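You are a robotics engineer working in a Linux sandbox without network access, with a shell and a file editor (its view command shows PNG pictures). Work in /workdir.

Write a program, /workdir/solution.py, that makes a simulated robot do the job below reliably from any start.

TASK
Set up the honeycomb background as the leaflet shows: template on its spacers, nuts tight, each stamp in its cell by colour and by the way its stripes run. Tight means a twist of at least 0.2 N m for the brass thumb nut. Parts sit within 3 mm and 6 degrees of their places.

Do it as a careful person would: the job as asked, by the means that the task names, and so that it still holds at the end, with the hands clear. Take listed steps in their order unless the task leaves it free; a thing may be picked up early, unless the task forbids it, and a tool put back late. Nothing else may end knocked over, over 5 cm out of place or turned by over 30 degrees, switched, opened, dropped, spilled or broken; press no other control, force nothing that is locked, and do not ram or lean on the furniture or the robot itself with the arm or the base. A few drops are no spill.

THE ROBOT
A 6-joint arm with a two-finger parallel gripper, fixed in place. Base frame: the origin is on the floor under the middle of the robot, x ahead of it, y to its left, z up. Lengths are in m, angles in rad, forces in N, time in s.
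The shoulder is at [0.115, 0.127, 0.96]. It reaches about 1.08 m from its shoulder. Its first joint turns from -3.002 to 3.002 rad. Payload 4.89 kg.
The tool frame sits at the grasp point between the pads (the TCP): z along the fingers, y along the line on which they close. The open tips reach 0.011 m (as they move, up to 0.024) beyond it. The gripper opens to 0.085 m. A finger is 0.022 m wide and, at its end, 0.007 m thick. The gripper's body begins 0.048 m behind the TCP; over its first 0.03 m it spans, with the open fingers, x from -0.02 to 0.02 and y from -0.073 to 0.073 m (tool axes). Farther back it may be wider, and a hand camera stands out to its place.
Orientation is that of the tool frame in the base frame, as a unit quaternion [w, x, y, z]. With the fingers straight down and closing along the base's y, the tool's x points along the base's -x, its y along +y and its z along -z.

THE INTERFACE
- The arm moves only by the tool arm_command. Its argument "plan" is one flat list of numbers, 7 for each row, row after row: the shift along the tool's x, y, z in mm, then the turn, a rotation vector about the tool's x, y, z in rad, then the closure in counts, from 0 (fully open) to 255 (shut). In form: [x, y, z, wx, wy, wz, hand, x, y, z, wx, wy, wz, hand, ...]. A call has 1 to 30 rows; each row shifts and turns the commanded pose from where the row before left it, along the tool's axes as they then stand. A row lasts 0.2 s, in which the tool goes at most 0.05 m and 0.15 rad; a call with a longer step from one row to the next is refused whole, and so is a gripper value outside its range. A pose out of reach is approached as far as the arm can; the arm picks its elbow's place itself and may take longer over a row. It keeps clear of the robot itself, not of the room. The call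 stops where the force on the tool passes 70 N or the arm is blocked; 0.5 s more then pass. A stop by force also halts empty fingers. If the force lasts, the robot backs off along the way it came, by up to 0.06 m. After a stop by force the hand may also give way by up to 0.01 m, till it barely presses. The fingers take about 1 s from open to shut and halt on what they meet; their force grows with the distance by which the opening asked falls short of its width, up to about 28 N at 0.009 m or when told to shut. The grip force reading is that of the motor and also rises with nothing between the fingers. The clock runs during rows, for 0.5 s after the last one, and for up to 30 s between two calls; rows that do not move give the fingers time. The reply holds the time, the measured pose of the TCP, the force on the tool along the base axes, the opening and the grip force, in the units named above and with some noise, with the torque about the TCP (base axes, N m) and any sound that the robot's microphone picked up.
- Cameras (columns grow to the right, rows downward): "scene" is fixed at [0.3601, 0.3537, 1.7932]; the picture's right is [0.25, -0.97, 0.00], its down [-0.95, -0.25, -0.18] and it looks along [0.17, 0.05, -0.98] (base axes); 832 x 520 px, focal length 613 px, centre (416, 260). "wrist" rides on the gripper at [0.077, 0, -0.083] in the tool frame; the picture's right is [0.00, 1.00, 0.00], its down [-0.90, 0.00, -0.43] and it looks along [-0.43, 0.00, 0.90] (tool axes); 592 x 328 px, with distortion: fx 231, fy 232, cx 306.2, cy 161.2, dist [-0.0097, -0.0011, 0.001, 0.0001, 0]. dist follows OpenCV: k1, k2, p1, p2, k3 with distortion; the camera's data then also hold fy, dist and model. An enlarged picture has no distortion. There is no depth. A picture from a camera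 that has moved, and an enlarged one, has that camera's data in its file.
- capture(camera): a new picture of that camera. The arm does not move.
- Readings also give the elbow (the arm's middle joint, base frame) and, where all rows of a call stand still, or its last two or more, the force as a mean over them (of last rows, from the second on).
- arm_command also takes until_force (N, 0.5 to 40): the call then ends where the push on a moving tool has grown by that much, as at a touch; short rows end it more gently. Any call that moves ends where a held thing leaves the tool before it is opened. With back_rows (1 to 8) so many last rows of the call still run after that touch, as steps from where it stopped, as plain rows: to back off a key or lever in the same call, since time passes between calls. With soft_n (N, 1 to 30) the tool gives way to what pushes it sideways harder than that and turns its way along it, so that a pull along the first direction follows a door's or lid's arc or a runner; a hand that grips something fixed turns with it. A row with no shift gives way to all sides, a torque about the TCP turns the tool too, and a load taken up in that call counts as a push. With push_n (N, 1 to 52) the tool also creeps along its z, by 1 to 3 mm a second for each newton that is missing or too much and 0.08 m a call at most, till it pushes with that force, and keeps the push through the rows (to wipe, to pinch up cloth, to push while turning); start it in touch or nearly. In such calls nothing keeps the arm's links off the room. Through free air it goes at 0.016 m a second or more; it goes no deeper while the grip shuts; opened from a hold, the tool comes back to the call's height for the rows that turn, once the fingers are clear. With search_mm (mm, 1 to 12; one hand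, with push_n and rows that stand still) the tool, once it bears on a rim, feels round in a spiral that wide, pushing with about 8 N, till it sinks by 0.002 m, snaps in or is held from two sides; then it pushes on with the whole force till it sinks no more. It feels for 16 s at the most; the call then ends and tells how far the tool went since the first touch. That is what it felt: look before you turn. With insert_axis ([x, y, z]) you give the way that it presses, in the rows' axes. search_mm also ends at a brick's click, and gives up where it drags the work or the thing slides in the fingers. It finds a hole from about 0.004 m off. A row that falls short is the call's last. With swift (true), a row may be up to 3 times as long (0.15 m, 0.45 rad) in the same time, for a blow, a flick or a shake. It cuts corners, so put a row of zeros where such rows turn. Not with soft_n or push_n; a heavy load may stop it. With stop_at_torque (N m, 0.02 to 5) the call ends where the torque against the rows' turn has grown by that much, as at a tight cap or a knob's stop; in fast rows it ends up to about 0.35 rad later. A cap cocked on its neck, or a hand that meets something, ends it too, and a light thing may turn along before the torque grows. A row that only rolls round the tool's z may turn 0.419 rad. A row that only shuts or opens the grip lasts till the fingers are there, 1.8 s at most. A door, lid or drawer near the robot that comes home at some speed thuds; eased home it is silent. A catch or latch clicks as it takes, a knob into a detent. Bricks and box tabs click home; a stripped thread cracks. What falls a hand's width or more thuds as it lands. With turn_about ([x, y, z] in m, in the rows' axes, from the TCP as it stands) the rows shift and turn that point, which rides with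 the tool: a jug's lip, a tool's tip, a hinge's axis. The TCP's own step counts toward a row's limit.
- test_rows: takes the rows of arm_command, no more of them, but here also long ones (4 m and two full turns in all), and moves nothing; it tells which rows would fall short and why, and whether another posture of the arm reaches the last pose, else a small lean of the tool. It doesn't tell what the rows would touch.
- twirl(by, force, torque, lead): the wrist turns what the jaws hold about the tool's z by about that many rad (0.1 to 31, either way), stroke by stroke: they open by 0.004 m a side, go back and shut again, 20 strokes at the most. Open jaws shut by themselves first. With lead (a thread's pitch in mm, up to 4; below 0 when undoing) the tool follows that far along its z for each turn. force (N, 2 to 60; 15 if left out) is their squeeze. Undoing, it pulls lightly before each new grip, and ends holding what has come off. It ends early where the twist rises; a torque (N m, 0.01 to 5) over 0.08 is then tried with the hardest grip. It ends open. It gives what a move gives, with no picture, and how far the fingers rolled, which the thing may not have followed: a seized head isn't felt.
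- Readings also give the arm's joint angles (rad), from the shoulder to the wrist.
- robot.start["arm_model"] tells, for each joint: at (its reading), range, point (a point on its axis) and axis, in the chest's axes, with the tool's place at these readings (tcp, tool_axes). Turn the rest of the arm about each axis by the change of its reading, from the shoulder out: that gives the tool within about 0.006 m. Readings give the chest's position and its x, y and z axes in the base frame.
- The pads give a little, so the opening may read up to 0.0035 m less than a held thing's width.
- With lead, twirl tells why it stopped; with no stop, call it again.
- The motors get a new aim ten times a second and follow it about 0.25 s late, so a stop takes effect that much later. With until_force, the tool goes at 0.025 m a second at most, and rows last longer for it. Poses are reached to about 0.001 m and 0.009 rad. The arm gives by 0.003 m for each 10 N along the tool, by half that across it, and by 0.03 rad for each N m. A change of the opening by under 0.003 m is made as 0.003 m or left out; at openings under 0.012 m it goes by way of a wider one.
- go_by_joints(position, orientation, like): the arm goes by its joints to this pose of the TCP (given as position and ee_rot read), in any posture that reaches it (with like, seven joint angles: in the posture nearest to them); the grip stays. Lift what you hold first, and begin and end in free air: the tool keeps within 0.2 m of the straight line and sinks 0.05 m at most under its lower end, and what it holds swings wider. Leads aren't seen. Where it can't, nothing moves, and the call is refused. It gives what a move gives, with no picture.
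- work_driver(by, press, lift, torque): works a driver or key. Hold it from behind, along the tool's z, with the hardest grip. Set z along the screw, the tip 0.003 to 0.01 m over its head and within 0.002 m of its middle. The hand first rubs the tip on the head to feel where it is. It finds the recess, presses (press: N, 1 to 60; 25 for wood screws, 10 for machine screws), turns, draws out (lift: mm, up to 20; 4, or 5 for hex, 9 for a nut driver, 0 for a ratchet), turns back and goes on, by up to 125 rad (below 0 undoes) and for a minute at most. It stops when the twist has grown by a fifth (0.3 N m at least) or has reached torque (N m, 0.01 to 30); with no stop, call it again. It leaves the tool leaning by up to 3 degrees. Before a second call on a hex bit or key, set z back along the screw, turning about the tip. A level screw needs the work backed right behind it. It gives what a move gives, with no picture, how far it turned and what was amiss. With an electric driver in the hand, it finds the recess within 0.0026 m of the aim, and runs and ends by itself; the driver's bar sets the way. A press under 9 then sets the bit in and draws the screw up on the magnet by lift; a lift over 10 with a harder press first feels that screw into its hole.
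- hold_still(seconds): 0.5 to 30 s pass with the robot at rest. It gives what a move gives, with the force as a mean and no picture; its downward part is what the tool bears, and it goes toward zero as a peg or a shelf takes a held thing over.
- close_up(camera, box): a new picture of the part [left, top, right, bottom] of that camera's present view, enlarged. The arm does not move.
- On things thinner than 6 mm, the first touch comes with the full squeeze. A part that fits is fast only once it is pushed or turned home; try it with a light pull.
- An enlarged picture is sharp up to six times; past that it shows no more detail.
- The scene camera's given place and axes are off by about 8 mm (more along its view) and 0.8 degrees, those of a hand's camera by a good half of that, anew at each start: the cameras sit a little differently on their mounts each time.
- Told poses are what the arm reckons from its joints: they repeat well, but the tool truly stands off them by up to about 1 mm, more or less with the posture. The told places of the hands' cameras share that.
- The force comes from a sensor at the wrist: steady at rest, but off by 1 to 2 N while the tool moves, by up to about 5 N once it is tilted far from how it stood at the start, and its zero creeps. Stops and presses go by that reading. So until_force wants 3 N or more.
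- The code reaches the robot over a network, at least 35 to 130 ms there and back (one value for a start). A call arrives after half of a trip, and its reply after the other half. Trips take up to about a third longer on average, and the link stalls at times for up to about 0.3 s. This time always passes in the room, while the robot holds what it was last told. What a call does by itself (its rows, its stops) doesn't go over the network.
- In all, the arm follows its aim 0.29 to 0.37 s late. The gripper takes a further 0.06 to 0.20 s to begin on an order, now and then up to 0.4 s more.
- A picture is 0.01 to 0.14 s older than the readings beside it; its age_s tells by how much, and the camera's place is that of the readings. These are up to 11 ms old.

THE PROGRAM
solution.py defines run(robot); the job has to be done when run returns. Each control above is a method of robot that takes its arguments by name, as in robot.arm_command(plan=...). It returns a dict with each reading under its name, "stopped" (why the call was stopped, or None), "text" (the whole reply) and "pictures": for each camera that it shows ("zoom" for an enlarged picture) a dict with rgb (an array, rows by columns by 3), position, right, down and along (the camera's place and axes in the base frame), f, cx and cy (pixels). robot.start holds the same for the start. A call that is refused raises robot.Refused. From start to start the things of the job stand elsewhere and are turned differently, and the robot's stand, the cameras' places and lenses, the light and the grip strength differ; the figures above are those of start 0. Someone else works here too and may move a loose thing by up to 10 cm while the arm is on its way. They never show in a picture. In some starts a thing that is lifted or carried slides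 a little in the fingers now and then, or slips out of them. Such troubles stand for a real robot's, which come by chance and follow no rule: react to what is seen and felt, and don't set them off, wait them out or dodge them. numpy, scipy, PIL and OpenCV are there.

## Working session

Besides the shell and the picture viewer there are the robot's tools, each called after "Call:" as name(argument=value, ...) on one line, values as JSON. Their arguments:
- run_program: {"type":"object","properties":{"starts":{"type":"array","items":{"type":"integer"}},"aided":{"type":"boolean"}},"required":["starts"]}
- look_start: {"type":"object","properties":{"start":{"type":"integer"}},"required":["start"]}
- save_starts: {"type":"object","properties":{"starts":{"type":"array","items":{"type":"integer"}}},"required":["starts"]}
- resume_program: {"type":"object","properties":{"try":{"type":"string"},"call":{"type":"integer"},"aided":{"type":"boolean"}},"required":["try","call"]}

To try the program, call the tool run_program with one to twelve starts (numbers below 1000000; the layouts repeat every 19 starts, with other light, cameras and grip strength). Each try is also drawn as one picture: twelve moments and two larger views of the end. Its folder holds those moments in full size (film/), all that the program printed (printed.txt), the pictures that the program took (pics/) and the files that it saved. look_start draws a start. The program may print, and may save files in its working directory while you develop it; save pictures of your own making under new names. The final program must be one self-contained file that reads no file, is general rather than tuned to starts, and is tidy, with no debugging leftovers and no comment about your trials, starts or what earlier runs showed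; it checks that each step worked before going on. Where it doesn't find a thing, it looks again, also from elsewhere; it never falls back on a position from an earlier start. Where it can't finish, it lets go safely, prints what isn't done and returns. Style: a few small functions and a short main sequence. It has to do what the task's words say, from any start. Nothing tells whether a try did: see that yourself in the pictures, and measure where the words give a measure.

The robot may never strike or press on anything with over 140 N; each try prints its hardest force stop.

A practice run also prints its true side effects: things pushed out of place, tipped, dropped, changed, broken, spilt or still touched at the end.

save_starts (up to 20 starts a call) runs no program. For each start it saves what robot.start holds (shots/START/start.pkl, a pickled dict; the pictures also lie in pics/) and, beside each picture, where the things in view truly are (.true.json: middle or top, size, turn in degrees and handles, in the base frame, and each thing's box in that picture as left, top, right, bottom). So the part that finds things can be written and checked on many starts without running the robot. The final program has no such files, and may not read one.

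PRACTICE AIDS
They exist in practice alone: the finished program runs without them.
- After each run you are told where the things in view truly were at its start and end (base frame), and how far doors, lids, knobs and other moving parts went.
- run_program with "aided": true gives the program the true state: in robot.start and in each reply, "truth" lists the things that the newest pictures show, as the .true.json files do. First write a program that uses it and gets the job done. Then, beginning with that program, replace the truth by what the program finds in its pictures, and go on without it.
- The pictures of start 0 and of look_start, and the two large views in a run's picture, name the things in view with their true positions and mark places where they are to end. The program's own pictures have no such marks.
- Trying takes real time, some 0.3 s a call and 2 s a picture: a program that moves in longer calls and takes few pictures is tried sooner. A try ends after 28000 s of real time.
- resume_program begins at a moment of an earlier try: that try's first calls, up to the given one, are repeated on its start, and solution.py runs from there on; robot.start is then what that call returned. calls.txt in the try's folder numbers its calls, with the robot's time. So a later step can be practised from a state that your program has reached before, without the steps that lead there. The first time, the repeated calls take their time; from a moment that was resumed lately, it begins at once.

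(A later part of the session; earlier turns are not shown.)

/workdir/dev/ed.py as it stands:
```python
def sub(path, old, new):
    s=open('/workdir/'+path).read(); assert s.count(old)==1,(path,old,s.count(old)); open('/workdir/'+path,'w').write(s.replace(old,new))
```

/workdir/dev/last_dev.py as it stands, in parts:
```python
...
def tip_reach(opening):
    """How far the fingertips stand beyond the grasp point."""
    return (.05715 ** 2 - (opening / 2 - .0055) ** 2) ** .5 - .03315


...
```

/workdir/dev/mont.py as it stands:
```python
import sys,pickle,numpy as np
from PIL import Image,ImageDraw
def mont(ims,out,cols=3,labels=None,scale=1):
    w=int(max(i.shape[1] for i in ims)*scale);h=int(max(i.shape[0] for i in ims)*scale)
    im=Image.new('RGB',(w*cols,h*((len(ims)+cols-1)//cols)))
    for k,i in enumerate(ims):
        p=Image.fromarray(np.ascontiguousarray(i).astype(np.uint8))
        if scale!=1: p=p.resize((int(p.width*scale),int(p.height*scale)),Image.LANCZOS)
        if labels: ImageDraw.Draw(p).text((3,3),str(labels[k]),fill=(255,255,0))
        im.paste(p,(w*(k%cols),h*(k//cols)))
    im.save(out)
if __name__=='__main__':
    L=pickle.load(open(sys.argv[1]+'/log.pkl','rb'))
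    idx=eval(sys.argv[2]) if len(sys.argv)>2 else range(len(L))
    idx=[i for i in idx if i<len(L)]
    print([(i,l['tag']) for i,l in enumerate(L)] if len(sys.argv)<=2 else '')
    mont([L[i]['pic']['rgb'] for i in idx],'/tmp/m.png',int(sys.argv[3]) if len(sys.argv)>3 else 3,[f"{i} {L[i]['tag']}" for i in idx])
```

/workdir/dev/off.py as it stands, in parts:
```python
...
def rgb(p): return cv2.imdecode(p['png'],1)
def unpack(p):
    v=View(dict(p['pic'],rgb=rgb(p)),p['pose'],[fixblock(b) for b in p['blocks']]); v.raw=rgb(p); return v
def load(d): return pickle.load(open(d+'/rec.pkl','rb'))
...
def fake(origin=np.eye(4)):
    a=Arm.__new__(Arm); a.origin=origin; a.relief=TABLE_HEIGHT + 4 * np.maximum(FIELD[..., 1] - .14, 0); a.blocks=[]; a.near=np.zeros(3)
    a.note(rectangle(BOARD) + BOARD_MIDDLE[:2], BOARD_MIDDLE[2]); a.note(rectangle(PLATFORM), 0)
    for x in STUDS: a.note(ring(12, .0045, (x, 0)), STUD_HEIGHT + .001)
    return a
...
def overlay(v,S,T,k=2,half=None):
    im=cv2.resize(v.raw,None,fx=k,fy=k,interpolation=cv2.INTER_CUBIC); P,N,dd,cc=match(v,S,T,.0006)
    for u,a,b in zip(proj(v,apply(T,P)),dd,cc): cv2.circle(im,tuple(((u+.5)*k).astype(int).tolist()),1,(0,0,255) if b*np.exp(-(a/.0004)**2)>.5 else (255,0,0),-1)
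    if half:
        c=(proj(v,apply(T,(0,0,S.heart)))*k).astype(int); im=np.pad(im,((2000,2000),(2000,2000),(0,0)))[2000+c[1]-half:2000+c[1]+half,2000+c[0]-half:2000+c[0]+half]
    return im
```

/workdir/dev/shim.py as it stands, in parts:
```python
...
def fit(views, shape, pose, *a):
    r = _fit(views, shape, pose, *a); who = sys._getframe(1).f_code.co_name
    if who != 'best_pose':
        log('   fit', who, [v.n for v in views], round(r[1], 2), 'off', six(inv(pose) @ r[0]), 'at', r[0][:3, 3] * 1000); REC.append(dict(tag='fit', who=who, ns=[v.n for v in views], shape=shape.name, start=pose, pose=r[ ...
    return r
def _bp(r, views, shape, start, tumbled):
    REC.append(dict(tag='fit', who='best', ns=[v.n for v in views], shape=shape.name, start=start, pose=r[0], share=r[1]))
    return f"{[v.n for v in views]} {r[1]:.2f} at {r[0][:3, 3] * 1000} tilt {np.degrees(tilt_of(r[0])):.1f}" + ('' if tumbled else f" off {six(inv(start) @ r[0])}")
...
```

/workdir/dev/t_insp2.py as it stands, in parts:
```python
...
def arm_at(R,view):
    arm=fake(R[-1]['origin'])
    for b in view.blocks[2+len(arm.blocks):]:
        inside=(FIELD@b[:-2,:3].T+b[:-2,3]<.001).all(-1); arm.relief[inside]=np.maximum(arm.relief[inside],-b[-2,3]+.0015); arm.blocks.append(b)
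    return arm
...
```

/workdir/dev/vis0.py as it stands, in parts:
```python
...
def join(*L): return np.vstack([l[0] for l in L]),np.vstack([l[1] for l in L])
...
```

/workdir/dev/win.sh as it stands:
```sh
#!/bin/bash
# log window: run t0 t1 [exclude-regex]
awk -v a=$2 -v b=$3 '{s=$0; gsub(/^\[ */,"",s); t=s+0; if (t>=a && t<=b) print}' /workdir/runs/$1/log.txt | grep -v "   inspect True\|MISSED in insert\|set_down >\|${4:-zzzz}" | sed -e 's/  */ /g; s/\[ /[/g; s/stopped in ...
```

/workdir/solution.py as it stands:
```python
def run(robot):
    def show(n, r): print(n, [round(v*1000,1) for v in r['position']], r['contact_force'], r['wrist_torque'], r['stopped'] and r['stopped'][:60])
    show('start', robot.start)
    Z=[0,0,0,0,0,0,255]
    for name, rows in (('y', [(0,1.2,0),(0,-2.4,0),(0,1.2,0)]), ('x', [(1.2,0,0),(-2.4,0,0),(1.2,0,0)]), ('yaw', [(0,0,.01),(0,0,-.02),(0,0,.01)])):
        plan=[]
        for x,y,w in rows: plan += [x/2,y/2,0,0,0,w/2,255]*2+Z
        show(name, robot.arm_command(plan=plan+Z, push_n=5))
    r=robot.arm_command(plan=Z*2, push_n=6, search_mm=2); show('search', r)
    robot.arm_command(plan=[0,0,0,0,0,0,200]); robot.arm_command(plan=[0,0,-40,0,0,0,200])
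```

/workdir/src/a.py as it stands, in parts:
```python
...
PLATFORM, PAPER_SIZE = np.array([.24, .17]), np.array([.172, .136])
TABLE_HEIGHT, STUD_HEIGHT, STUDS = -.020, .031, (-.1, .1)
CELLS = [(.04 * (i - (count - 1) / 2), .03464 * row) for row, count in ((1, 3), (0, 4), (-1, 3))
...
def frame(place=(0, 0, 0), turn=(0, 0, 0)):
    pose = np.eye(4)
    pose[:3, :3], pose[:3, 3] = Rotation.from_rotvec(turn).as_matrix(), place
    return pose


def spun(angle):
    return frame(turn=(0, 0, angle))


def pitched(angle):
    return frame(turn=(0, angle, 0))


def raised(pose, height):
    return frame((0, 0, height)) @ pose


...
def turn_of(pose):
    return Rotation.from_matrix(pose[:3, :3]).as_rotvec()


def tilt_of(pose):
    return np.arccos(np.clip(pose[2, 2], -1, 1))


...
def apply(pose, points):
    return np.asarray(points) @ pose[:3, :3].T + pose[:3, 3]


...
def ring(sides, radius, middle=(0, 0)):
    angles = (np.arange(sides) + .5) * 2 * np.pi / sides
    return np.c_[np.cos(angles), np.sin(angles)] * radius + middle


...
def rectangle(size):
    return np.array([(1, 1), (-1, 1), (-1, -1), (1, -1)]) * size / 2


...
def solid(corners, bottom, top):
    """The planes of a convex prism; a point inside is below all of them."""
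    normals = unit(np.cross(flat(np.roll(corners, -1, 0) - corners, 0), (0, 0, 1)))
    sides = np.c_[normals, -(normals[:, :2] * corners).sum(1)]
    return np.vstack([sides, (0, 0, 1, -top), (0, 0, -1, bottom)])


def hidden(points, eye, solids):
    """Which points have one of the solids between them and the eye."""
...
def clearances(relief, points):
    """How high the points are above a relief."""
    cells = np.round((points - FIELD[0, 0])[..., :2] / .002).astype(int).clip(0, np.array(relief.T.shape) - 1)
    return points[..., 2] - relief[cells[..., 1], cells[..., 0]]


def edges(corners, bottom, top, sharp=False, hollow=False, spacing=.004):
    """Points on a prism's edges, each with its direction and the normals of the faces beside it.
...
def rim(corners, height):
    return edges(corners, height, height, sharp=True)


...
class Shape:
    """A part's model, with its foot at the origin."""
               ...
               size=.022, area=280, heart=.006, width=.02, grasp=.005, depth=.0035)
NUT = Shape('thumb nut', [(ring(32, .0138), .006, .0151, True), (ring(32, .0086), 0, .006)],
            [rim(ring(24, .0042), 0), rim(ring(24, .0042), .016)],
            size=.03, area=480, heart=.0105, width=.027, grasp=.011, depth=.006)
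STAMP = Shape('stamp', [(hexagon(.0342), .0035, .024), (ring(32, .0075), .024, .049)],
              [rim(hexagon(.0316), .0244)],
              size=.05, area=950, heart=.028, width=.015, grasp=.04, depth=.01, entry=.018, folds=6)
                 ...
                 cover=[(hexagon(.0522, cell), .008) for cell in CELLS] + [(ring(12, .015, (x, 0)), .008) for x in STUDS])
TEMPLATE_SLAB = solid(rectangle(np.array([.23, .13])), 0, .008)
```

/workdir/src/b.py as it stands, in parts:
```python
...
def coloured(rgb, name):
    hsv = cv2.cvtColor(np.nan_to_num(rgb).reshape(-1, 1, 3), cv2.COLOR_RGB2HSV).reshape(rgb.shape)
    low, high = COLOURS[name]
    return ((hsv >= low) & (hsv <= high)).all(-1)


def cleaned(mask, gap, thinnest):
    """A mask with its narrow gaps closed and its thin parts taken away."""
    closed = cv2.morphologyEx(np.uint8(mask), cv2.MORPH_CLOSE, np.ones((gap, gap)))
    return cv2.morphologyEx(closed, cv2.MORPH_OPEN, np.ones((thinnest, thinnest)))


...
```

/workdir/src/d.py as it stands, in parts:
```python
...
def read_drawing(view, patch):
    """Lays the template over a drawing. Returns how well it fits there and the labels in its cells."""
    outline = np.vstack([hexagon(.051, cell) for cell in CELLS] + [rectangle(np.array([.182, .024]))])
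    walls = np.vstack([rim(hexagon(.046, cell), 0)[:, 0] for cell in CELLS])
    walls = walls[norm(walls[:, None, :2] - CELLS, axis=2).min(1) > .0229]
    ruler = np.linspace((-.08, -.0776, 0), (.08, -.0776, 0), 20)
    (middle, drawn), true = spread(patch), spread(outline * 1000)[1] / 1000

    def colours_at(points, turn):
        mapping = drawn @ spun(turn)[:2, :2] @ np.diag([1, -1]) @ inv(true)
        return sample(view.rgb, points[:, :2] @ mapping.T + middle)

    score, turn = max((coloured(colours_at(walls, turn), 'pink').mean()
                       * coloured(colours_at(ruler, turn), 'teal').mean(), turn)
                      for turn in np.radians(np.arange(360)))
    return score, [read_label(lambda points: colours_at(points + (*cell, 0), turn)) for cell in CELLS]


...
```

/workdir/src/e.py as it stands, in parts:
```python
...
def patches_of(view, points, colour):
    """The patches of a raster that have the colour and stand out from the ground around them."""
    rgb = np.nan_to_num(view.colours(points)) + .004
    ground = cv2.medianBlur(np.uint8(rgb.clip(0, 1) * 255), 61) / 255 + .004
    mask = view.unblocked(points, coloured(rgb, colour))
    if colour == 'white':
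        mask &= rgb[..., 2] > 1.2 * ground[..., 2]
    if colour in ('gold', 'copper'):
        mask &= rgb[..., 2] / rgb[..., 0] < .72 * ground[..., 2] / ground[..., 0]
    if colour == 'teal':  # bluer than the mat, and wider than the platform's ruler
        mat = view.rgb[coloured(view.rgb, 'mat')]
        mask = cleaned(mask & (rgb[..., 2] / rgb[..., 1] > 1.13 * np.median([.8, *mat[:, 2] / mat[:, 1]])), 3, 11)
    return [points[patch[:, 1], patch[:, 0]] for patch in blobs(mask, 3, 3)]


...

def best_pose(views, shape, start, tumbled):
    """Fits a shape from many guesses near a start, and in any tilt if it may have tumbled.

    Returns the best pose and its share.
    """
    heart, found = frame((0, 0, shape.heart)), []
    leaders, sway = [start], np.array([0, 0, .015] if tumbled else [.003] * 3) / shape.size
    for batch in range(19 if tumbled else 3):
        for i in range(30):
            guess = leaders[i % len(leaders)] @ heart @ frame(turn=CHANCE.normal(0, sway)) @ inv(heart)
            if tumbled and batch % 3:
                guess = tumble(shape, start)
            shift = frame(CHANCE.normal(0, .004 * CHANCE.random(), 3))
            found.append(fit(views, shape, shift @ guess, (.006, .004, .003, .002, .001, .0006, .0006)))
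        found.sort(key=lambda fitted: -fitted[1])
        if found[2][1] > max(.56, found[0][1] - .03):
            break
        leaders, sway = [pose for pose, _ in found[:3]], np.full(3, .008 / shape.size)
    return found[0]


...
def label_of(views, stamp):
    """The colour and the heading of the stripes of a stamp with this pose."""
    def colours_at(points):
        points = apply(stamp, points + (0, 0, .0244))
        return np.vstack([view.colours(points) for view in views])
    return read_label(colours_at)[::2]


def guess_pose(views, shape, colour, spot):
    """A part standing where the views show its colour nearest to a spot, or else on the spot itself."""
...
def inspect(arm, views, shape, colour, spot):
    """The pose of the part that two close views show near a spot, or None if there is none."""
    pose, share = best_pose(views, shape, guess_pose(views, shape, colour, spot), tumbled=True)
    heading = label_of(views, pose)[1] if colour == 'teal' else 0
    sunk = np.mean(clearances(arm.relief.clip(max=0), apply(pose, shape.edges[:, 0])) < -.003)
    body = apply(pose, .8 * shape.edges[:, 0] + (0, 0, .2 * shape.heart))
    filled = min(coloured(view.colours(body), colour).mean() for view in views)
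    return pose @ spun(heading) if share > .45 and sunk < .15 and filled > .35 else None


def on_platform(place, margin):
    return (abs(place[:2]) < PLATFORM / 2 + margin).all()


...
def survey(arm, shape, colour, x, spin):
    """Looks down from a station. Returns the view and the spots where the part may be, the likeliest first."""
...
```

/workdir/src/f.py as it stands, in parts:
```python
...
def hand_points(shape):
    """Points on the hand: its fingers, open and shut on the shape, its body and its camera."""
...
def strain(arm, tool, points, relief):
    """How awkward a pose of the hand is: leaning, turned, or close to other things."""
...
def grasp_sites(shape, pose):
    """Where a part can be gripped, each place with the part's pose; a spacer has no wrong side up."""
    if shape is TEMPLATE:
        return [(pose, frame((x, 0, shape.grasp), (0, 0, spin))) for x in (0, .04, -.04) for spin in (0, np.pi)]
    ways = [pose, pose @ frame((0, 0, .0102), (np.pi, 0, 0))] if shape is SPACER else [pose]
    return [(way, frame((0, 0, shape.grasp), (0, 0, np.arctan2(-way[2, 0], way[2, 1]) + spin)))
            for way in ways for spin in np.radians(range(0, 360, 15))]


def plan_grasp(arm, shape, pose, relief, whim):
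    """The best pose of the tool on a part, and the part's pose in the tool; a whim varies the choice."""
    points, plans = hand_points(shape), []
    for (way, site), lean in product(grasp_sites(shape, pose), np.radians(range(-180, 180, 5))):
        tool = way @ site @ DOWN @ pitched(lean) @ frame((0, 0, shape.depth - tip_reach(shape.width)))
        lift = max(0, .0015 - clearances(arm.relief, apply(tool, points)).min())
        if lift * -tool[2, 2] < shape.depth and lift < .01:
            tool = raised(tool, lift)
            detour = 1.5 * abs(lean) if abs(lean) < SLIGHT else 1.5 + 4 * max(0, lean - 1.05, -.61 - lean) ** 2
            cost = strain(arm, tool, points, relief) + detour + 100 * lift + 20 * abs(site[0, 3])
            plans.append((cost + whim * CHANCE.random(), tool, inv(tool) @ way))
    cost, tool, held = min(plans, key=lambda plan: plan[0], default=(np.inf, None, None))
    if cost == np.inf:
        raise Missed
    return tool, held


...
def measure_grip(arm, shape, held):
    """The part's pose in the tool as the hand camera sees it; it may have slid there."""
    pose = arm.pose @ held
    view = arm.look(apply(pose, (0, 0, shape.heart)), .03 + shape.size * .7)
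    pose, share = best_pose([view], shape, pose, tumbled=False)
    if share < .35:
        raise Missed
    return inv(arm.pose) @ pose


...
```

View /tmp/m.png

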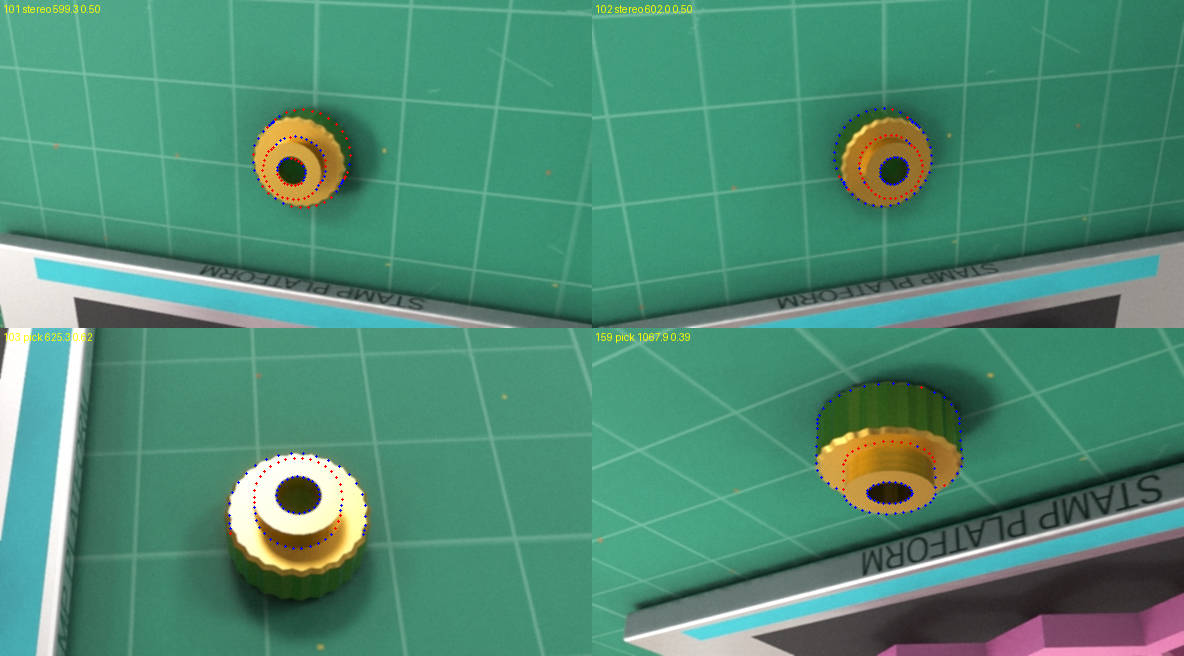

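```bash
cd /workdir; cat > dev/t_nut3.py <<'E'
exec(open('/workdir/dev/off.py').read())
import collections
def nut(extra): return Shape('thumb nut', NUT.bodies, NUT.rims+extra, size=.03, area=480, heart=.0105, width=.027, grasp=.011, depth=.006)
M={'old':nut([]),'a':nut([rim(ring(32,.0138),.006),rim(ring(32,.0086),0)]),'b':nut([rim(ring(32,.0134),.006),rim(ring(32,.0082),0)]),'c':nut([rim(ring(32,.0132),.0063),rim(ring(32,.008),0)])}
out=collections.defaultdict(list)
for d in sorted(glob.glob('runs/0[12][0789]*')):
    if not glob.glob(d+'/rec.pkl'): continue
    R=load(d); L={r['n']:r for r in R if r['tag']=='look'}
    for r in R:
        if r['tag']=='fit' and r['shape']=='thumb nut' and r['share']>.45 and r['who']!='pick':
            vs=[unpack(L[n]['view']) for n in r['ns']]; t=np.degrees(tilt_of(r['pose']))
            if r['pose'][2,3]<-.014 and t<10: continue
            kind=(r['who'],len(vs),'up' if t<25 else 'down' if t>155 else 'side')
            row=[]
            for k,S in M.items():
                p,s=fit(vs,S,r['pose']); row+=[s,(p-r['pose'])[2,3]*1000,norm((p-r['pose'])[:2,3])*1000]
            out[kind].append(row)
for k,v in out.items(): v=np.array(v); print(k,len(v),'mean',v.mean(0),'min share',v.min(0)[::3])
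E
OMP_NUM_THREADS=1 python dev/t_nut3.py
```

```text
('best', 2, 'side') 13 mean [ 0.57 -0.02  0.49  0.57 -0.05  0.78  0.56 -0.03  0.51  0.57 -0.01  0.5 ] min share [0.17 0.16 0.17 0.17]
('best', 2, 'up') 39 mean [ 0.76 -0.06  0.08  0.74 -0.14  0.12  0.76 -0.06  0.08  0.76 -0.06  0.08] min share [0. 0. 0. 0.]
('best', 1, 'up') 31 mean [ 0.88 -0.    0.02  0.88 -0.07  0.09  0.88 -0.    0.02  0.88 -0.    0.02] min share [0.79 0.8  0.79 0.79]
('seated', 2, 'up') 61 mean [ 0.82 -0.    0.03  0.81  0.    0.06  0.82 -0.    0.03  0.82 -0.    0.03] min share [0.63 0.62 0.63 0.63]
('best', 2, 'down') 8 mean [ 0.33 -0.12  0.06  0.35  0.31  0.26  0.3   0.37  0.39  0.3   0.57  0.66] min share [0.1  0.12 0.1  0.  ]
```

```bash
cd /workdir; cat > dev/t_nut4.py <<'E'
exec(open('/workdir/dev/off.py').read())
def nut(extra): return Shape('thumb nut', NUT.bodies, NUT.rims+extra, size=.03, area=480, heart=.0105, width=.027, grasp=.011, depth=.006)
M={'old':nut([]),'a':nut([rim(ring(32,.0138),.006),rim(ring(32,.0086),0)]),'b':nut([rim(ring(32,.0134),.006),rim(ring(32,.0082),0)])}
ims=[];lab=[]
for d in sorted(glob.glob('runs/0[12][0789]*')):
    if not glob.glob(d+'/rec.pkl'): continue
    R=load(d); L={r['n']:r for r in R if r['tag']=='look'}
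    for r in R:
        if r['tag']=='fit' and r['shape']=='thumb nut' and r['share']>.45 and r['who']=='best' and tilt_of(r['pose'])>2.7:
            vs=[unpack(L[n]['view']) for n in r['ns']]
            row=[fit(vs,S,r['pose']) for S in M.values()]
            print(d,r['ns'],round(r['share'],2),r['pose'][:3,3]*1000,[round(s,2) for p,s in row])
            ims.append(overlay(vs[0],M['b'],row[2][0],3,170)); lab.append(d[5:])
mont(ims,'/tmp/m.png',4,lab,.9)
E
OMP_NUM_THREADS=1 python dev/t_nut4.py
```

```text
runs/017_start7 [73, 74] 0.61 [-79.   -54.42  16.03] [np.float64(0.12), np.float64(0.12), np.float64(0.1)]
runs/017_start7 [111, 112] 0.67 [-79.2  -54.59  16.37] [np.float64(0.1), np.float64(0.19), np.float64(0.21)]
runs/017_start7 [136, 137] 0.7 [-79.13 -54.73  16.6 ] [np.float64(0.1), np.float64(0.22), np.float64(0.19)]
runs/017_start7 [143, 144] 0.62 [-79.47 -54.52  16.26] [np.float64(0.32), np.float64(0.22), np.float64(0.17)]
runs/020_start191 [87, 88] 0.56 [ 102.07 -122.93    5.38] [np.float64(0.55), np.float64(0.56), np.float64(0.47)]
runs/020_start191 [101, 102] 0.5 [   2.69 -128.51    5.35] [np.float64(0.48), np.float64(0.48), np.float64(0.4)]
runs/020_start191 [153, 154] 0.53 [   2.64 -128.46    5.21] [np.float64(0.52), np.float64(0.53), np.float64(0.44)]
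runs/020_start191 [157, 158] 0.47 [   2.67 -128.57    5.43] [np.float64(0.46), np.float64(0.46), np.float64(0.39)]
```

View /tmp/m.png

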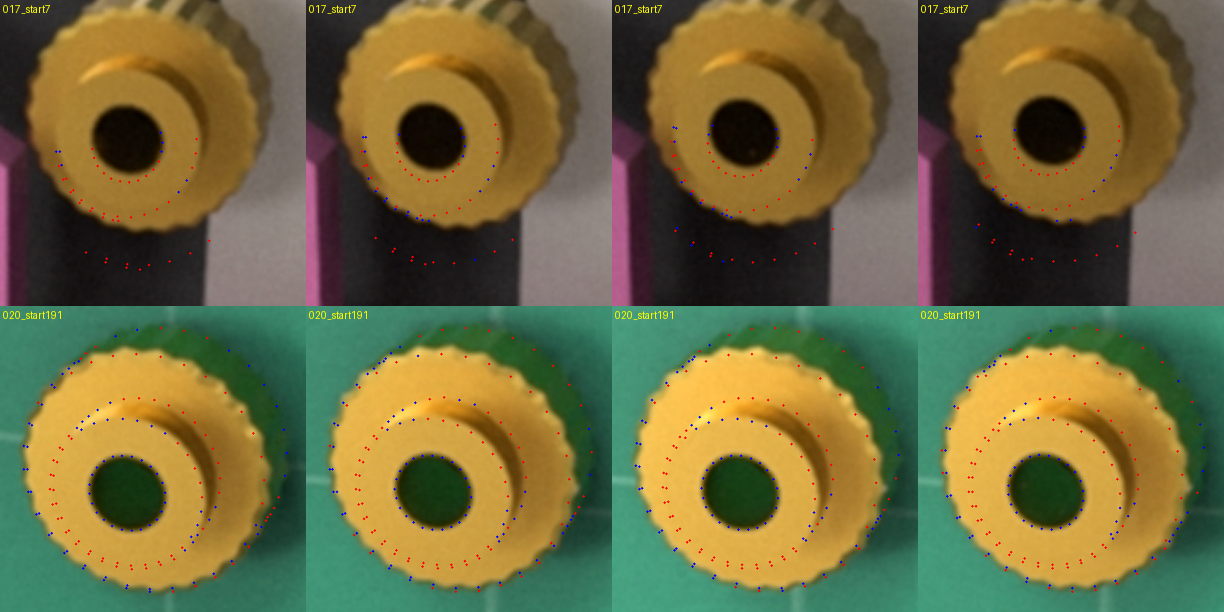

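```bash
cd /workdir; cat > dev/t_nut3.py <<'E'
exec(open('/workdir/dev/off.py').read())
import collections
def nut(lo,boss,extra,r=.0086): return Shape('thumb nut', [(ring(32, .0138), lo, .0151, True), (ring(32, r), 0, boss)], NUT.rims+extra, size=.03, area=480, heart=.0105, width=.027, grasp=.011, depth=.006)
M={'old':nut(.006,.006,[]),'a':nut(.0068,.008,[rim(ring(32,.0138),.0068)]),'b':nut(.0064,.008,[rim(ring(32,.0138),.0064)]),'c':nut(.0068,.008,[rim(ring(32,.0138),.0068)],.0082),'d':nut(.0068,.008,[])}
out=collections.defaultdict(list)
for d in sorted(glob.glob('runs/0[12][0789]*')):
    if not glob.glob(d+'/rec.pkl'): continue
    R=load(d); L={r['n']:r for r in R if r['tag']=='look'}
    for r in R:
        if r['tag']=='fit' and r['shape']=='thumb nut' and r['share']>.45 and r['who']!='pick':
            vs=[unpack(L[n]['view']) for n in r['ns']]; t=np.degrees(tilt_of(r['pose']))
            if 'start7' in d:
                for v in vs: v.blocks=v.blocks[:2]
            if r['pose'][2,3]<-.014 and t<10: continue
            kind=(r['who'],len(vs),'up' if t<25 else 'down' if t>155 else 'side')
            row=[]
            for k,S in M.items():
                p,s=fit(vs,S,r['pose']); row+=[s,(p-r['pose'])[2,3]*1000,norm((p-r['pose'])[:2,3])*1000]
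            out[kind].append(row)
for k,v in out.items(): v=np.array(v); print(k,len(v),'mean',v.mean(0),'min share',v.min(0)[::3])
E
OMP_NUM_THREADS=1 python dev/t_nut3.py
```

```text
('best', 2, 'side') 13 mean [ 0.63 -1.04  1.23  0.56 -1.3   1.47  0.6  -1.24  1.44  0.56 -1.22  1.5   0.58 -1.11  1.33] min share [0.34 0.36 0.34 0.36 0.34]
('best', 2, 'up') 39 mean [ 0.81  0.01  0.04  0.74 -0.1   0.18  0.77 -0.06  0.11  0.74 -0.1   0.18  0.78 -0.03  0.13] min share [0.7  0.67 0.69 0.67 0.71]
('best', 1, 'up') 31 mean [ 0.88 -0.    0.02  0.84  1.3   1.37  0.87  0.61  0.64  0.84  1.3   1.37  0.85  1.27  1.34] min share [0.79 0.79 0.79 0.79 0.8 ]
('seated', 2, 'up') 61 mean [ 0.82 -0.    0.03  0.76 -0.13  0.18  0.8  -0.07  0.11  0.76 -0.13  0.18  0.79 -0.06  0.11] min share [0.63 0.61 0.62 0.61 0.62]
('best', 2, 'down') 8 mean [0.53 0.05 0.09 0.58 0.35 0.27 0.6  0.09 0.23 0.59 0.38 0.25 0.54 0.23 0.26] min share [0.46 0.52 0.53 0.53 0.47]
```

```bash
cd /workdir; sed -i "s/^M=.*/M={'old':nut(.006,.006,[]),'a':nut(.006,.008,[rim(ring(32,.0138),.006)]),'b':nut(.006,.008,[rim(ring(32,.0141),.0064)]),'c':nut(.006,.008,[rim(ring(32,.0139),.006)],.0084),'d':nut(.006,.008,[])}/" dev/t_nut3.py; OMP_NUM_THREADS=1 python dev/t_nut3.py
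```

```text
('best', 2, 'side') 13 mean [ 0.63 -1.04  1.23  0.63 -1.04  1.26  0.63 -1.27  1.45  0.63 -1.07  1.31  0.63 -1.04  1.23] min share [0.34 0.37 0.39 0.37 0.34]
('best', 2, 'up') 39 mean [ 0.81  0.01  0.04  0.78 -0.    0.07  0.76  0.02  0.12  0.77  0.02  0.1   0.81  0.01  0.04] min share [0.7  0.69 0.68 0.69 0.7 ]
('best', 1, 'up') 31 mean [ 0.88 -0.    0.02  0.88 -0.07  0.09  0.86 -0.31  0.33  0.87 -0.26  0.29  0.88 -0.    0.02] min share [0.79 0.8  0.76 0.79 0.79]
('seated', 2, 'up') 61 mean [ 0.82 -0.    0.03  0.81  0.    0.06  0.79  0.03  0.09  0.81  0.03  0.06  0.82 -0.    0.03] min share [0.63 0.62 0.6  0.62 0.63]
('best', 2, 'down') 8 mean [ 0.53  0.05  0.09  0.6  -0.17  0.18  0.58 -0.14  0.12  0.61 -0.18  0.13  0.57 -0.11  0.15] min share [0.46 0.51 0.5  0.52 0.5 ]
```

```bash
cd /workdir; python - <<'E'
exec(open('dev/ed.py').read())
sub('src/a.py','''NUT = Shape('thumb nut', [(ring(32, .0138), .006, .0151, True), (ring(32, .0086), 0, .006)],
            [rim(ring(24, .0042), 0), rim(ring(24, .0042), .016)],''','''NUT = Shape('thumb nut', [(ring(32, .0138), .006, .0151, True), (ring(32, .0086), 0, .008)],
            [rim(ring(32, .0138), .006), rim(ring(24, .0042), 0), rim(ring(24, .0042), .016)],''')
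sub('src/e.py','''def best_pose(views, shape, start, tumbled):
    """Fits a shape from many guesses near a start, and in any tilt if it may have tumbled.

    Returns the best pose and its share.
    """''','''def best_pose(views, shape, start, ground, tumbled):
    """Fits a shape from many guesses near a start, and in any tilt if it may have tumbled.

    Returns the best pose that is not sunk into the ground, and its share.
    """''')
sub('src/e.py','''            found.append(fit(views, shape, shift @ guess, (.006, .004, .003, .002, .001, .0006, .0006)))
''','''            pose, share = fit(views, shape, shift @ guess, (.006, .004, .003, .002, .001, .0006, .0006))
            sunk = np.mean(clearances(ground, apply(pose, shape.edges[:, 0])) < -.003)
            found.append((pose, share * (sunk < .15)))
''')
sub('src/e.py','''    pose, share = best_pose(views, shape, guess_pose(views, shape, colour, spot), tumbled=True)
    heading = label_of(views, pose)[1] if colour == 'teal' else 0
    sunk = np.mean(clearances(arm.relief.clip(max=0), apply(pose, shape.edges[:, 0])) < -.003)
''','''    start = guess_pose(views, shape, colour, spot)
    pose, share = best_pose(views, shape, start, arm.relief.clip(max=0), tumbled=True)
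    heading = label_of(views, pose)[1] if colour == 'teal' else 0
''')
sub('src/e.py',"share > .45 and sunk < .15 and filled","share > .45 and filled")
sub('src/f.py',"best_pose([view], shape, pose, tumbled=False)","best_pose([view], shape, pose, arm.relief.clip(max=0), tumbled=False)")
sub('dev/shim.py',"def _bp(r, views, shape, start, tumbled):","def _bp(r, views, shape, start, ground, tumbled):")
E
grep -n "teal stamp" -A8 runs/020_start206/log.txt | grep "survey\|install" | cut -c1-150 | head; grep -n "teal stamp" -A8 runs/020_start198/log.txt | grep "survey\|install" | cut -c1-150 | head -6; cat dev/t_teal.py
```

```text
129:[ 414.7] install > ===== teal stamp [40.3 34.7  0. ]
130-[ 418.6]   survey 88 x 0 spin 0 1.0@(251,-92) 1.0@(-2,-86)
131-[ 422.2]   survey 89 x -0.14 spin 0 0.3@(-58,-86) 2.1@(18,-86)
132-[ 426.4]   survey 90 x 0.14 spin 0 0.5@(258,-92) 1.0@(12,-85)
133-[ 429.9]   survey 91 x 0 spin 0 1.0@(-3,-86) 1.0@(251,-93)
213:[ 714.1] install > ===== teal stamp [-39.7 -34.6   0. ]
214-[ 717.8]   survey 142 x 0 spin 0 0.9@(-1,-86)
215-[ 721.9]   survey 143 x 0.14 spin 0 0.9@(11,-85)
216-[ 726.5]   survey 144 x -0.14 spin 0 0.4@(-56,-86)
217-[ 730.5]   survey 145 x 0 spin 0 0.9@(-0,-86)
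151:[ 517.7] install > ===== teal stamp [40.9 34.7  0. ]
152-[ 521.5]   survey 97 x 0 spin 0 1.0@(73,-87) 1.3@(39,-87) 1.6@(255,-106)
153-[ 525.1]   survey 98 x 0.14 spin 0 -0.6@(16,-85) 0.4@(-44,-85) 0.4@(265,-105) 1.6@(58,-86)
156-[ 552.3]   survey 101 x -0.14 spin 0 
157-[ 555.9]   survey 102 x 0 spin 0 -0.5@(-71,-85) 0.9@(-23,-86) 1.6@(255,-106)
269:[1026.5] install > ===== teal stamp [-39.3 -34.4   0. ]
exec(open('/workdir/dev/off.py').read())
ims=[]
for run in ['015_start2','016_start7','017_start3','019_start10','019_start17']:
    R=load('runs/'+run); L=[r for r in R if r['tag']=='look' and r['who']=='survey' and .1<r['tool'][0,3]<.3]
    v=unpack(L[min(2,len(L)-1)]['view']); C=v.rgb+.004
    m=coloured(C,'mat'); q=C[...,2]/C[...,1]; q0=np.median(q[m]); t=coloured(C,'teal')
    print(run,q0,np.percentile(q[m]/q0,[1,50,90,97,99]))
    ims+=[v.raw, np.uint8(np.dstack([t&(q>1.1*q0),t&(q>1.15*q0),t&(q>1.2*q0)])*255)]
mont(ims,'/tmp/m.png',2,['']*10,.7)
```

```bash
cd /workdir; python - <<'E'
exec(open('dev/ed.py').read())
sub('src/a.py','''TEMPLATE_SLAB = solid(rectangle(np.array([.23, .13])), 0, .008)
''','''TEMPLATE_SLAB = solid(rectangle(np.array([.23, .13])), 0, .008)
RULER_SLAB = solid(rectangle(np.array([.225, .015])) + (0, RULER), -.001, .001)
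''')
sub('src/a.py','''TABLE_HEIGHT, STUD_HEIGHT, STUDS = -.020, .031, (-.1, .1)''','''TABLE_HEIGHT, STUD_HEIGHT, STUDS, RULER = -.020, .031, (-.1, .1), -.0776''')
sub('src/d.py','''np.linspace((-.08, -.0776, 0), (.08, -.0776, 0), 20)''','''np.linspace((-.08, RULER, 0), (.08, RULER, 0), 20)''')
sub('src/e.py','''    if colour == 'teal':  # bluer than the mat, and wider than the platform's ruler
        mat = view.rgb[coloured(view.rgb, 'mat')]
        mask = cleaned(mask & (rgb[..., 2] / rgb[..., 1] > 1.13 * np.median([.8, *mat[:, 2] / mat[:, 1]])), 3, 11)
''','''    if colour == 'teal':  # bluer than the mat, and not the platform's ruler
        mat, eye = view.rgb[coloured(view.rgb, 'mat')], view.pose[:3, 3]
        mask &= rgb[..., 2] / rgb[..., 1] > 1.13 * np.median([.8, *mat[:, 2] / mat[:, 1]])
        mask = cleaned(mask & ~hidden(2 * points - eye, eye, [RULER_SLAB]), 3, 7)
''')
E
cat > dev/t_teal2.py <<'E'
exec(open('/workdir/dev/t_insp2.py').read().split("if __name__")[0])
# all surveys: teal candidates against the truth
n=0
for d in sorted(glob.glob('runs/0[12][0789]*')):
    if not glob.glob(d+'/rec.pkl'): continue
    R=load(d); out=[]
    for r in [r for r in R if r['tag']=='look' and r['who']=='survey'][::3]:
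        v=unpack(r['view']); arm=arm_at(R,v); arm.near=np.array([.2,-.1,0]); arm.surveys={}; arm.open_to=arm.point_at=lambda *a,**k:0; arm.look=lambda:v
        T=[apply(inv(R[-1]['origin']),t['centre']) for t in r['truth'] if 'striped' in t['name']]
        sp=survey(arm,STAMP,'teal',round(r['tool'][0,3],2),0)[1]; n+=1
        for s in sp:
            if s[0]<2 and min([norm((t-s[1:])[:2]) for t in T]+[1])>.03: out.append(f"{r['n']}:F{s[0]:.1f}@({s[1]*1000:.0f},{s[2]*1000:.0f})")
        for t in T:
            if abs(t[0]-r['tool'][0,3])<.1 and not on_platform(t,0):
                dd=min([s[0] for s in sp if norm((t-s[1:])[:2])<.03]+[9])
                if dd>1: out.append(f"{r['n']}:M{dd:.1f}@({t[0]*1000:.0f},{t[1]*1000:.0f})")
    print(d[5:],' '.join(out))
print(n)
E
OMP_NUM_THREADS=1 python dev/t_teal2.py
```

```text
Traceback (most recent call last):
  File "/workdir/dev/t_teal2.py", line 9, in <module>
    T=[apply(inv(R[-1]['origin']),t['centre']) for t in r['truth'] if 'striped' in t['name']]
                                                        ~^^^^^^^^^
KeyError: 'truth'
```

```bash
cd /workdir; sed -i "s/runs\/0\[12\]\[0789\]\*/runs\/02[0]*/" dev/t_teal2.py; OMP_NUM_THREADS=1 python dev/t_teal2.py
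```

```text
020_start190 109:M1.1@(48,-158) 112:M1.1@(48,-158) 163:M1.1@(48,-158)
020_start191 
020_start194 
020_start196 137:M1.0@(55,-132) 146:M1.0@(55,-132) 149:M1.1@(55,-132)
020_start198 
020_start199 
020_start201 
020_start202 
020_start203 
020_start204 
020_start206 
020_start208 
244
```

```bash
cd /workdir; python - <<'E'
exec(open('dev/ed.py').read())
sub('src/f.py','''    return [(way, frame((0, 0, shape.grasp), (0, 0, np.arctan2(-way[2, 0], way[2, 1]) + spin)))
            for way in ways for spin in np.radians(range(0, 360, 15))]
''','''    return [(way, spun(np.arctan2(-way[2, 0], way[2, 1]) + spin) @ frame((aside, 0, shape.grasp)))
            for way in ways for spin in np.radians(range(0, 360, 15)) for aside in (0, .004, -.004)]
''')
sub('src/f.py',"+ 20 * abs(site[0, 3])","+ 5 * norm(site[:2, 3]) ** .5")
E
grep -n "MISSED in plan" -B3 runs/020_start203/log.txt | cut -c1-140 | head -12; dev/win.sh 020_start203 60 700 "survey\|fit \|lower True\|pick w\|seated True" 120 | head -50
```

```text
4-[  29.1]   survey 12 x 0 spin 0 0.8@(-254,-220) 2.6@(5,-71) 2.6@(-96,-77) 2.7@(153,117)
5-[  35.4]   best_pose [13, 14] 0.91 at [-254.2 -220.4  -20. ] tilt 0.6
6-[  35.4]   inspect True
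7:[  35.4]   MISSED in plan_grasp line 756 w 0.0852
8-[  40.9]   survey 15 x -0.28 spin 0 0.0@(-254,-220) 0.5@(-335,-224) 4.1@(-80,-76) 4.4@(-106,-14)
9-[  46.3]   best_pose [16, 17] 0.87 at [-254.2 -220.4  -20.1] tilt 0.6
10-[  46.3]   inspect True
11:[  46.3]   MISSED in plan_grasp line 756 w 0.0852
12-[  51.7]   survey 18 x -0.28 spin 0 0.0@(-254,-220) 0.5@(-334,-224) 1.8@(-127,-66) 1.9@(-125,-14)
13-[  57.2]   best_pose [19, 20] 0.92 at [-254.1 -220.3  -20.1] tilt 0.6
14-[  57.2]   inspect True
15:[  57.2]   MISSED in plan_grasp line 756 w 0.0852
[68.3] bp [22, 23] 0.69 at [-254.3 -220.5 -19.9] tilt 0.7
[68.3] MISSED in pg line 756 w 0.0852
[79.2] bp [25, 26] 0.73 at [-254.2 -220.5 -19.8] tilt 0.7
[79.2] MISSED in pg line 756 w 0.0852
[90.1] bp [28, 29] 0.87 at [-254.3 -220.4 -19.9] tilt 0.5
[90.1] MISSED in pg line 756 w 0.0852
[101.0] bp [31, 32] 0.94 at [-254.1 -220.4 -19.8] tilt 0.6
[101.0] MISSED in pg line 756 w 0.0852
[112.1] bp [34, 35] 0.86 at [-254.2 -220.6 -19.5] tilt 0.6
[112.1] MISSED in pg line 756 w 0.0852
[123.0] bp [37, 38] 0.79 at [-254.2 -220.4 -19.8] tilt 0.7
[123.0] MISSED in pg line 756 w 0.0852
[134.2] bp [40, 41] 0.92 at [-254.2 -220.7 -19.1] tilt 0.6
[134.2] pg tool [-255.3 -231.1 7.7] [27. -533. 109.] held [-0.4 -0. 19.5] lean 150
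[154.1] send 5 {'until_force': 4} at [-294.9 -165.4 10.4] [901. 761. -1566.] F [0.3, -2.7, 2.8] w 0.0184 row 5: 
[157.2] set_down near [-278. -162. 0.]
[161.7] send 19 {} at [-307.4 -151.9 143.3] [643. 575. -1120.] F [0.6, -1.8, -0.2] w 0.0852 ['out of reach, approached a
[168.1] bp [44, 45] 0.83 at [-268. -160.3 -1.8] tilt 90.0
[168.1] pg tool [-278.1 -162. 17.9] [183. -217. 1393.] held [-4.8 0. 21.6] lean 75
[188.4] send 5 {'until_force': 4} at [-266.9 -149.7 11. ] [-391. 991. 675.] F [1.2, 0.7, -3.7] w 0.0184 row 5: 
[191.3] set_down near [-278. -162. 0.]
[201.8] bp [48, 49] 0.96 at [-276.3 -159.9 -10.8] tilt 0.4
[201.8] pg tool [-276.3 -160. 14.6] [2. -7. -10.] held [0. 0. 25.3] lean 0
[219.4] bp [51] 0.76 at [-100. 0.1 41.6] tilt 0.6 off [-0.6 0. -1.4 -6. -3.7 -101.6]
[223.2] send 11 {'until_force': 5} at [-100.5 -0.8 43.5] [9. 4. -94.] F [0.3, -0.2, 1.2] w 0.0184 row 8: 
[224.4] send 6 {'until_force': 7} at [-100.5 -0.8 43.5] [9. 4. -94.] F [0.3, 0.2, 0.9] w 0.0184 row 3: 
[225.6] send 6 {'until_force': 7} at [-100.6 -0.9 43.5] [9. 4. -94.] F [0.4, -0.2, 1.0] w 0.0184 row 3: 
[234.9] install > ===== white spacer [100. 0. 0.]
[244.6] bp [55, 56] 0.80 at [-334.9 -217.6 -10.3] tilt 90.7
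[244.6] pg tool [-334.7 -229.7 8.9] [-3. -361. -15.] held [-4.6 0. 22.2] lean 70
[267.1] set_down near [-336. -162. 0.]
[278.8] bp [59, 60] 0.97 at [-334.9 -161.2 -11.4] tilt 0.4
[278.8] pg tool [-335. -161.4 14.4] [2. -6. 128.] held [0. 0. 25.8] lean 0
[300.1] bp [62] 0.83 at [100.1 0.2 44. ] tilt 0.8 off [-0. -0.3 0.7 7.9 -2.3 252.9]
[312.5] install > ===== pink template [0. 0. 10.]
[323.6] bp [66, 67] 0.77 at [-264.7 -0.4 -2.6] tilt 0.3
[323.6] pg tool [-264.7 -0.5 18.3] [0. -6. -0.] held [0. 0. 20.9] lean 0
[340.9] bp [69] 0.77 at [0.3 0.3 43.5] tilt 0.6 off [-0.4 0.3 0.1 -2.5 -2.6 -0.7]
[352.1] install > ===== gold thumb nut [-100. 0. 26.]
[362.2] bp [73, 74] 0.77 at [-221.6 -145.4 -10.9] tilt 0.1
[362.2] pg tool [-221.7 -145.3 17.6] [0. 1. -121.] held [0. 0. 28.4] lean 0
[376.6] DROP at [-100. -89.3 49.4]
[379.3] MISSED in carry line 792 w 0.0
[400.7] bp [80, 81] 0.74 at [-119.1 -125.6 -10.9] tilt 0.4
[400.7] pg tool [-118.9 -125.7 17.6] [-5. -3. 21.] held [-0. -0. 28.4] lean 0
[416.3] bp [83] 0.92 at [-99.7 -0.4 44.4] tilt 0.6 off [-0.2 0.9 1.2 7.7 -1.6 -48.5]
[419.6] send 4 {'until_force': 5} at [-100.4 0.9 58.9] [1. -8. 31.] F [0.5, 0.2, -0.1] w 0.026 row 4: 
[424.0] send 2 {'push_n': 6, 'search_mm': 3} at [-100. -1. 53.2] [1. -8. 31.] F [0.7, 0.2, 0.4] w 0.026 row 2: it sank a
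[431.0] seated False
[435.1] install > ===== gold thumb nut [100. 0. 26.]
```

```bash
cd /workdir; export OMP_NUM_THREADS=1; time python dev/t_insp2.py 020_start203 white spacer "[13,55]" "(0,0,0)"; python dev/t_insp2.py 020_start191 gold "thumb nut" "[80,94,105,108,113]" "(0,0,0)"
```

```text
13 1 (array([-254.25, -220.44,  -19.99]), 1, np.float64(0.9))
    [-254.18 -213.75    7.69] 19 0.0 [-2.88 -0.01 28.33] 20
55 2 (array([-334.85, -217.57,  -10.3 ]), 91, np.float64(0.79))
    [-334.67 -229.7     8.95] -21 -0.0 [-4.61  0.   22.28] 70
80 4 (array([ 102.01, -122.91,    5.22]), 179, np.float64(0.62))
    [ 108.76 -109.39   12.06] 60 0.01 [ 1.68 -0.09 16.5 ] 120
94 3 (array([   2.48, -128.48,    4.88]), 180, np.float64(0.66))
    [ -12.63 -128.69   11.89] 60 -0.0 [ 1.57  0.03 16.58] 120
105 6 (array([   2.71, -128.63,    5.16]), 180, np.float64(0.66))
    [ -12.31 -126.97   11.92] 60 -0.0 [ 1.8   0.03 16.46] 120
108 6 (array([   2.53, -128.75,    5.06]), 180, np.float64(0.64))
    [ -12.59 -128.57   11.97] 60 -0.0 [ 1.7   0.04 16.53] 120
113 4 (array([   2.52, -128.54,    5.31]), 180, np.float64(0.66))
    [ -12.54 -127.36   11.94] 60 -0.0 [ 1.89  0.04 16.39] 120
real	0m3.947s
user	0m3.565s
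sys	0m0.357s
```

```bash
cd /workdir; export OMP_NUM_THREADS=1; cat > /tmp/t.py <<'E'
exec(open('/workdir/dev/off.py').read())
R=load('runs/020_start203'); arm=fake(R[-1]['origin']); shape=SPACER; pose=frame((-.25425,-.22044,-.02)); relief=arm.relief
points, plans = hand_points(shape), []
for (way, site), lean in product(grasp_sites(shape, pose), np.radians(range(-180, 180, 5))):
    tool = way @ site @ DOWN @ pitched(lean) @ frame((0, 0, shape.depth - tip_reach(shape.width)))
    lift = max(0, .0015 - clearances(arm.relief, apply(tool, points)).min())
    if lift * -tool[2, 2] < shape.depth and lift < .01:
        tool = raised(tool, lift)
        detour = 1.5 * abs(lean) if abs(lean) < SLIGHT else 1.5 + 4 * max(0, lean - 1.05, -.61 - lean) ** 2
        s=strain(arm, tool, points, relief)
        plans.append((s + detour + 100 * lift + 5 * norm(site[:2, 3]) ** .5, s, lift*1000, np.degrees(lean), *site[:2,3]*1000, np.degrees(turn_of(site)[2])))
print(np.array(sorted(plans)[:14]))
E
python /tmp/t.py
```

```text
[[   1.      0.12    3.55   20.      0.      0.      0.  ]
 [   1.32    0.12    3.55   20.     -4.      0.      0.  ]
 [   1.32    0.12    3.55   20.      4.      0.      0.  ]
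 [  21.01    0.12    3.35 -160.      0.      0.      0.  ]
 [  21.33    0.12    3.35 -160.     -4.      0.      0.  ]
 [  21.33    0.12    3.35 -160.      4.      0.      0.  ]
 [    inf     inf    3.35  160.     -4.      0.    180.  ]
 [    inf     inf    3.35  160.      0.      0.    180.  ]
 [    inf     inf    3.35  160.      4.     -0.    180.  ]
 [    inf     inf    3.55  -20.     -4.      0.    180.  ]
 [    inf     inf    3.55  -20.      0.      0.    180.  ]
 [    inf     inf    3.55  -20.      4.     -0.    180.  ]
 [    inf     inf    7.75 -115.     -4.      0.    180.  ]
 [    inf     inf    7.75 -115.     -3.86   -1.04 -165.  ]]
```

```bash
cd /workdir; export OMP_NUM_THREADS=1; sed -i 's/frame((aside, 0, shape.grasp))/frame((0, aside, shape.grasp))/' src/f.py; python /tmp/t.py | head -5; cat src/*.py dev/shim.py > solution.py; python -c "import solution"
```

```text
[[  0.32   0.     0.     0.     0.    -4.     0.  ]
 [  0.55   0.01   0.95   5.     0.    -4.     0.  ]
 [  0.56   0.02   0.95  -5.     0.    -4.     0.  ]
 [  0.79   0.03   1.86  10.     0.    -4.     0.  ]
 [  0.84   0.08   1.86 -10.     0.    -4.     0.  ]
```

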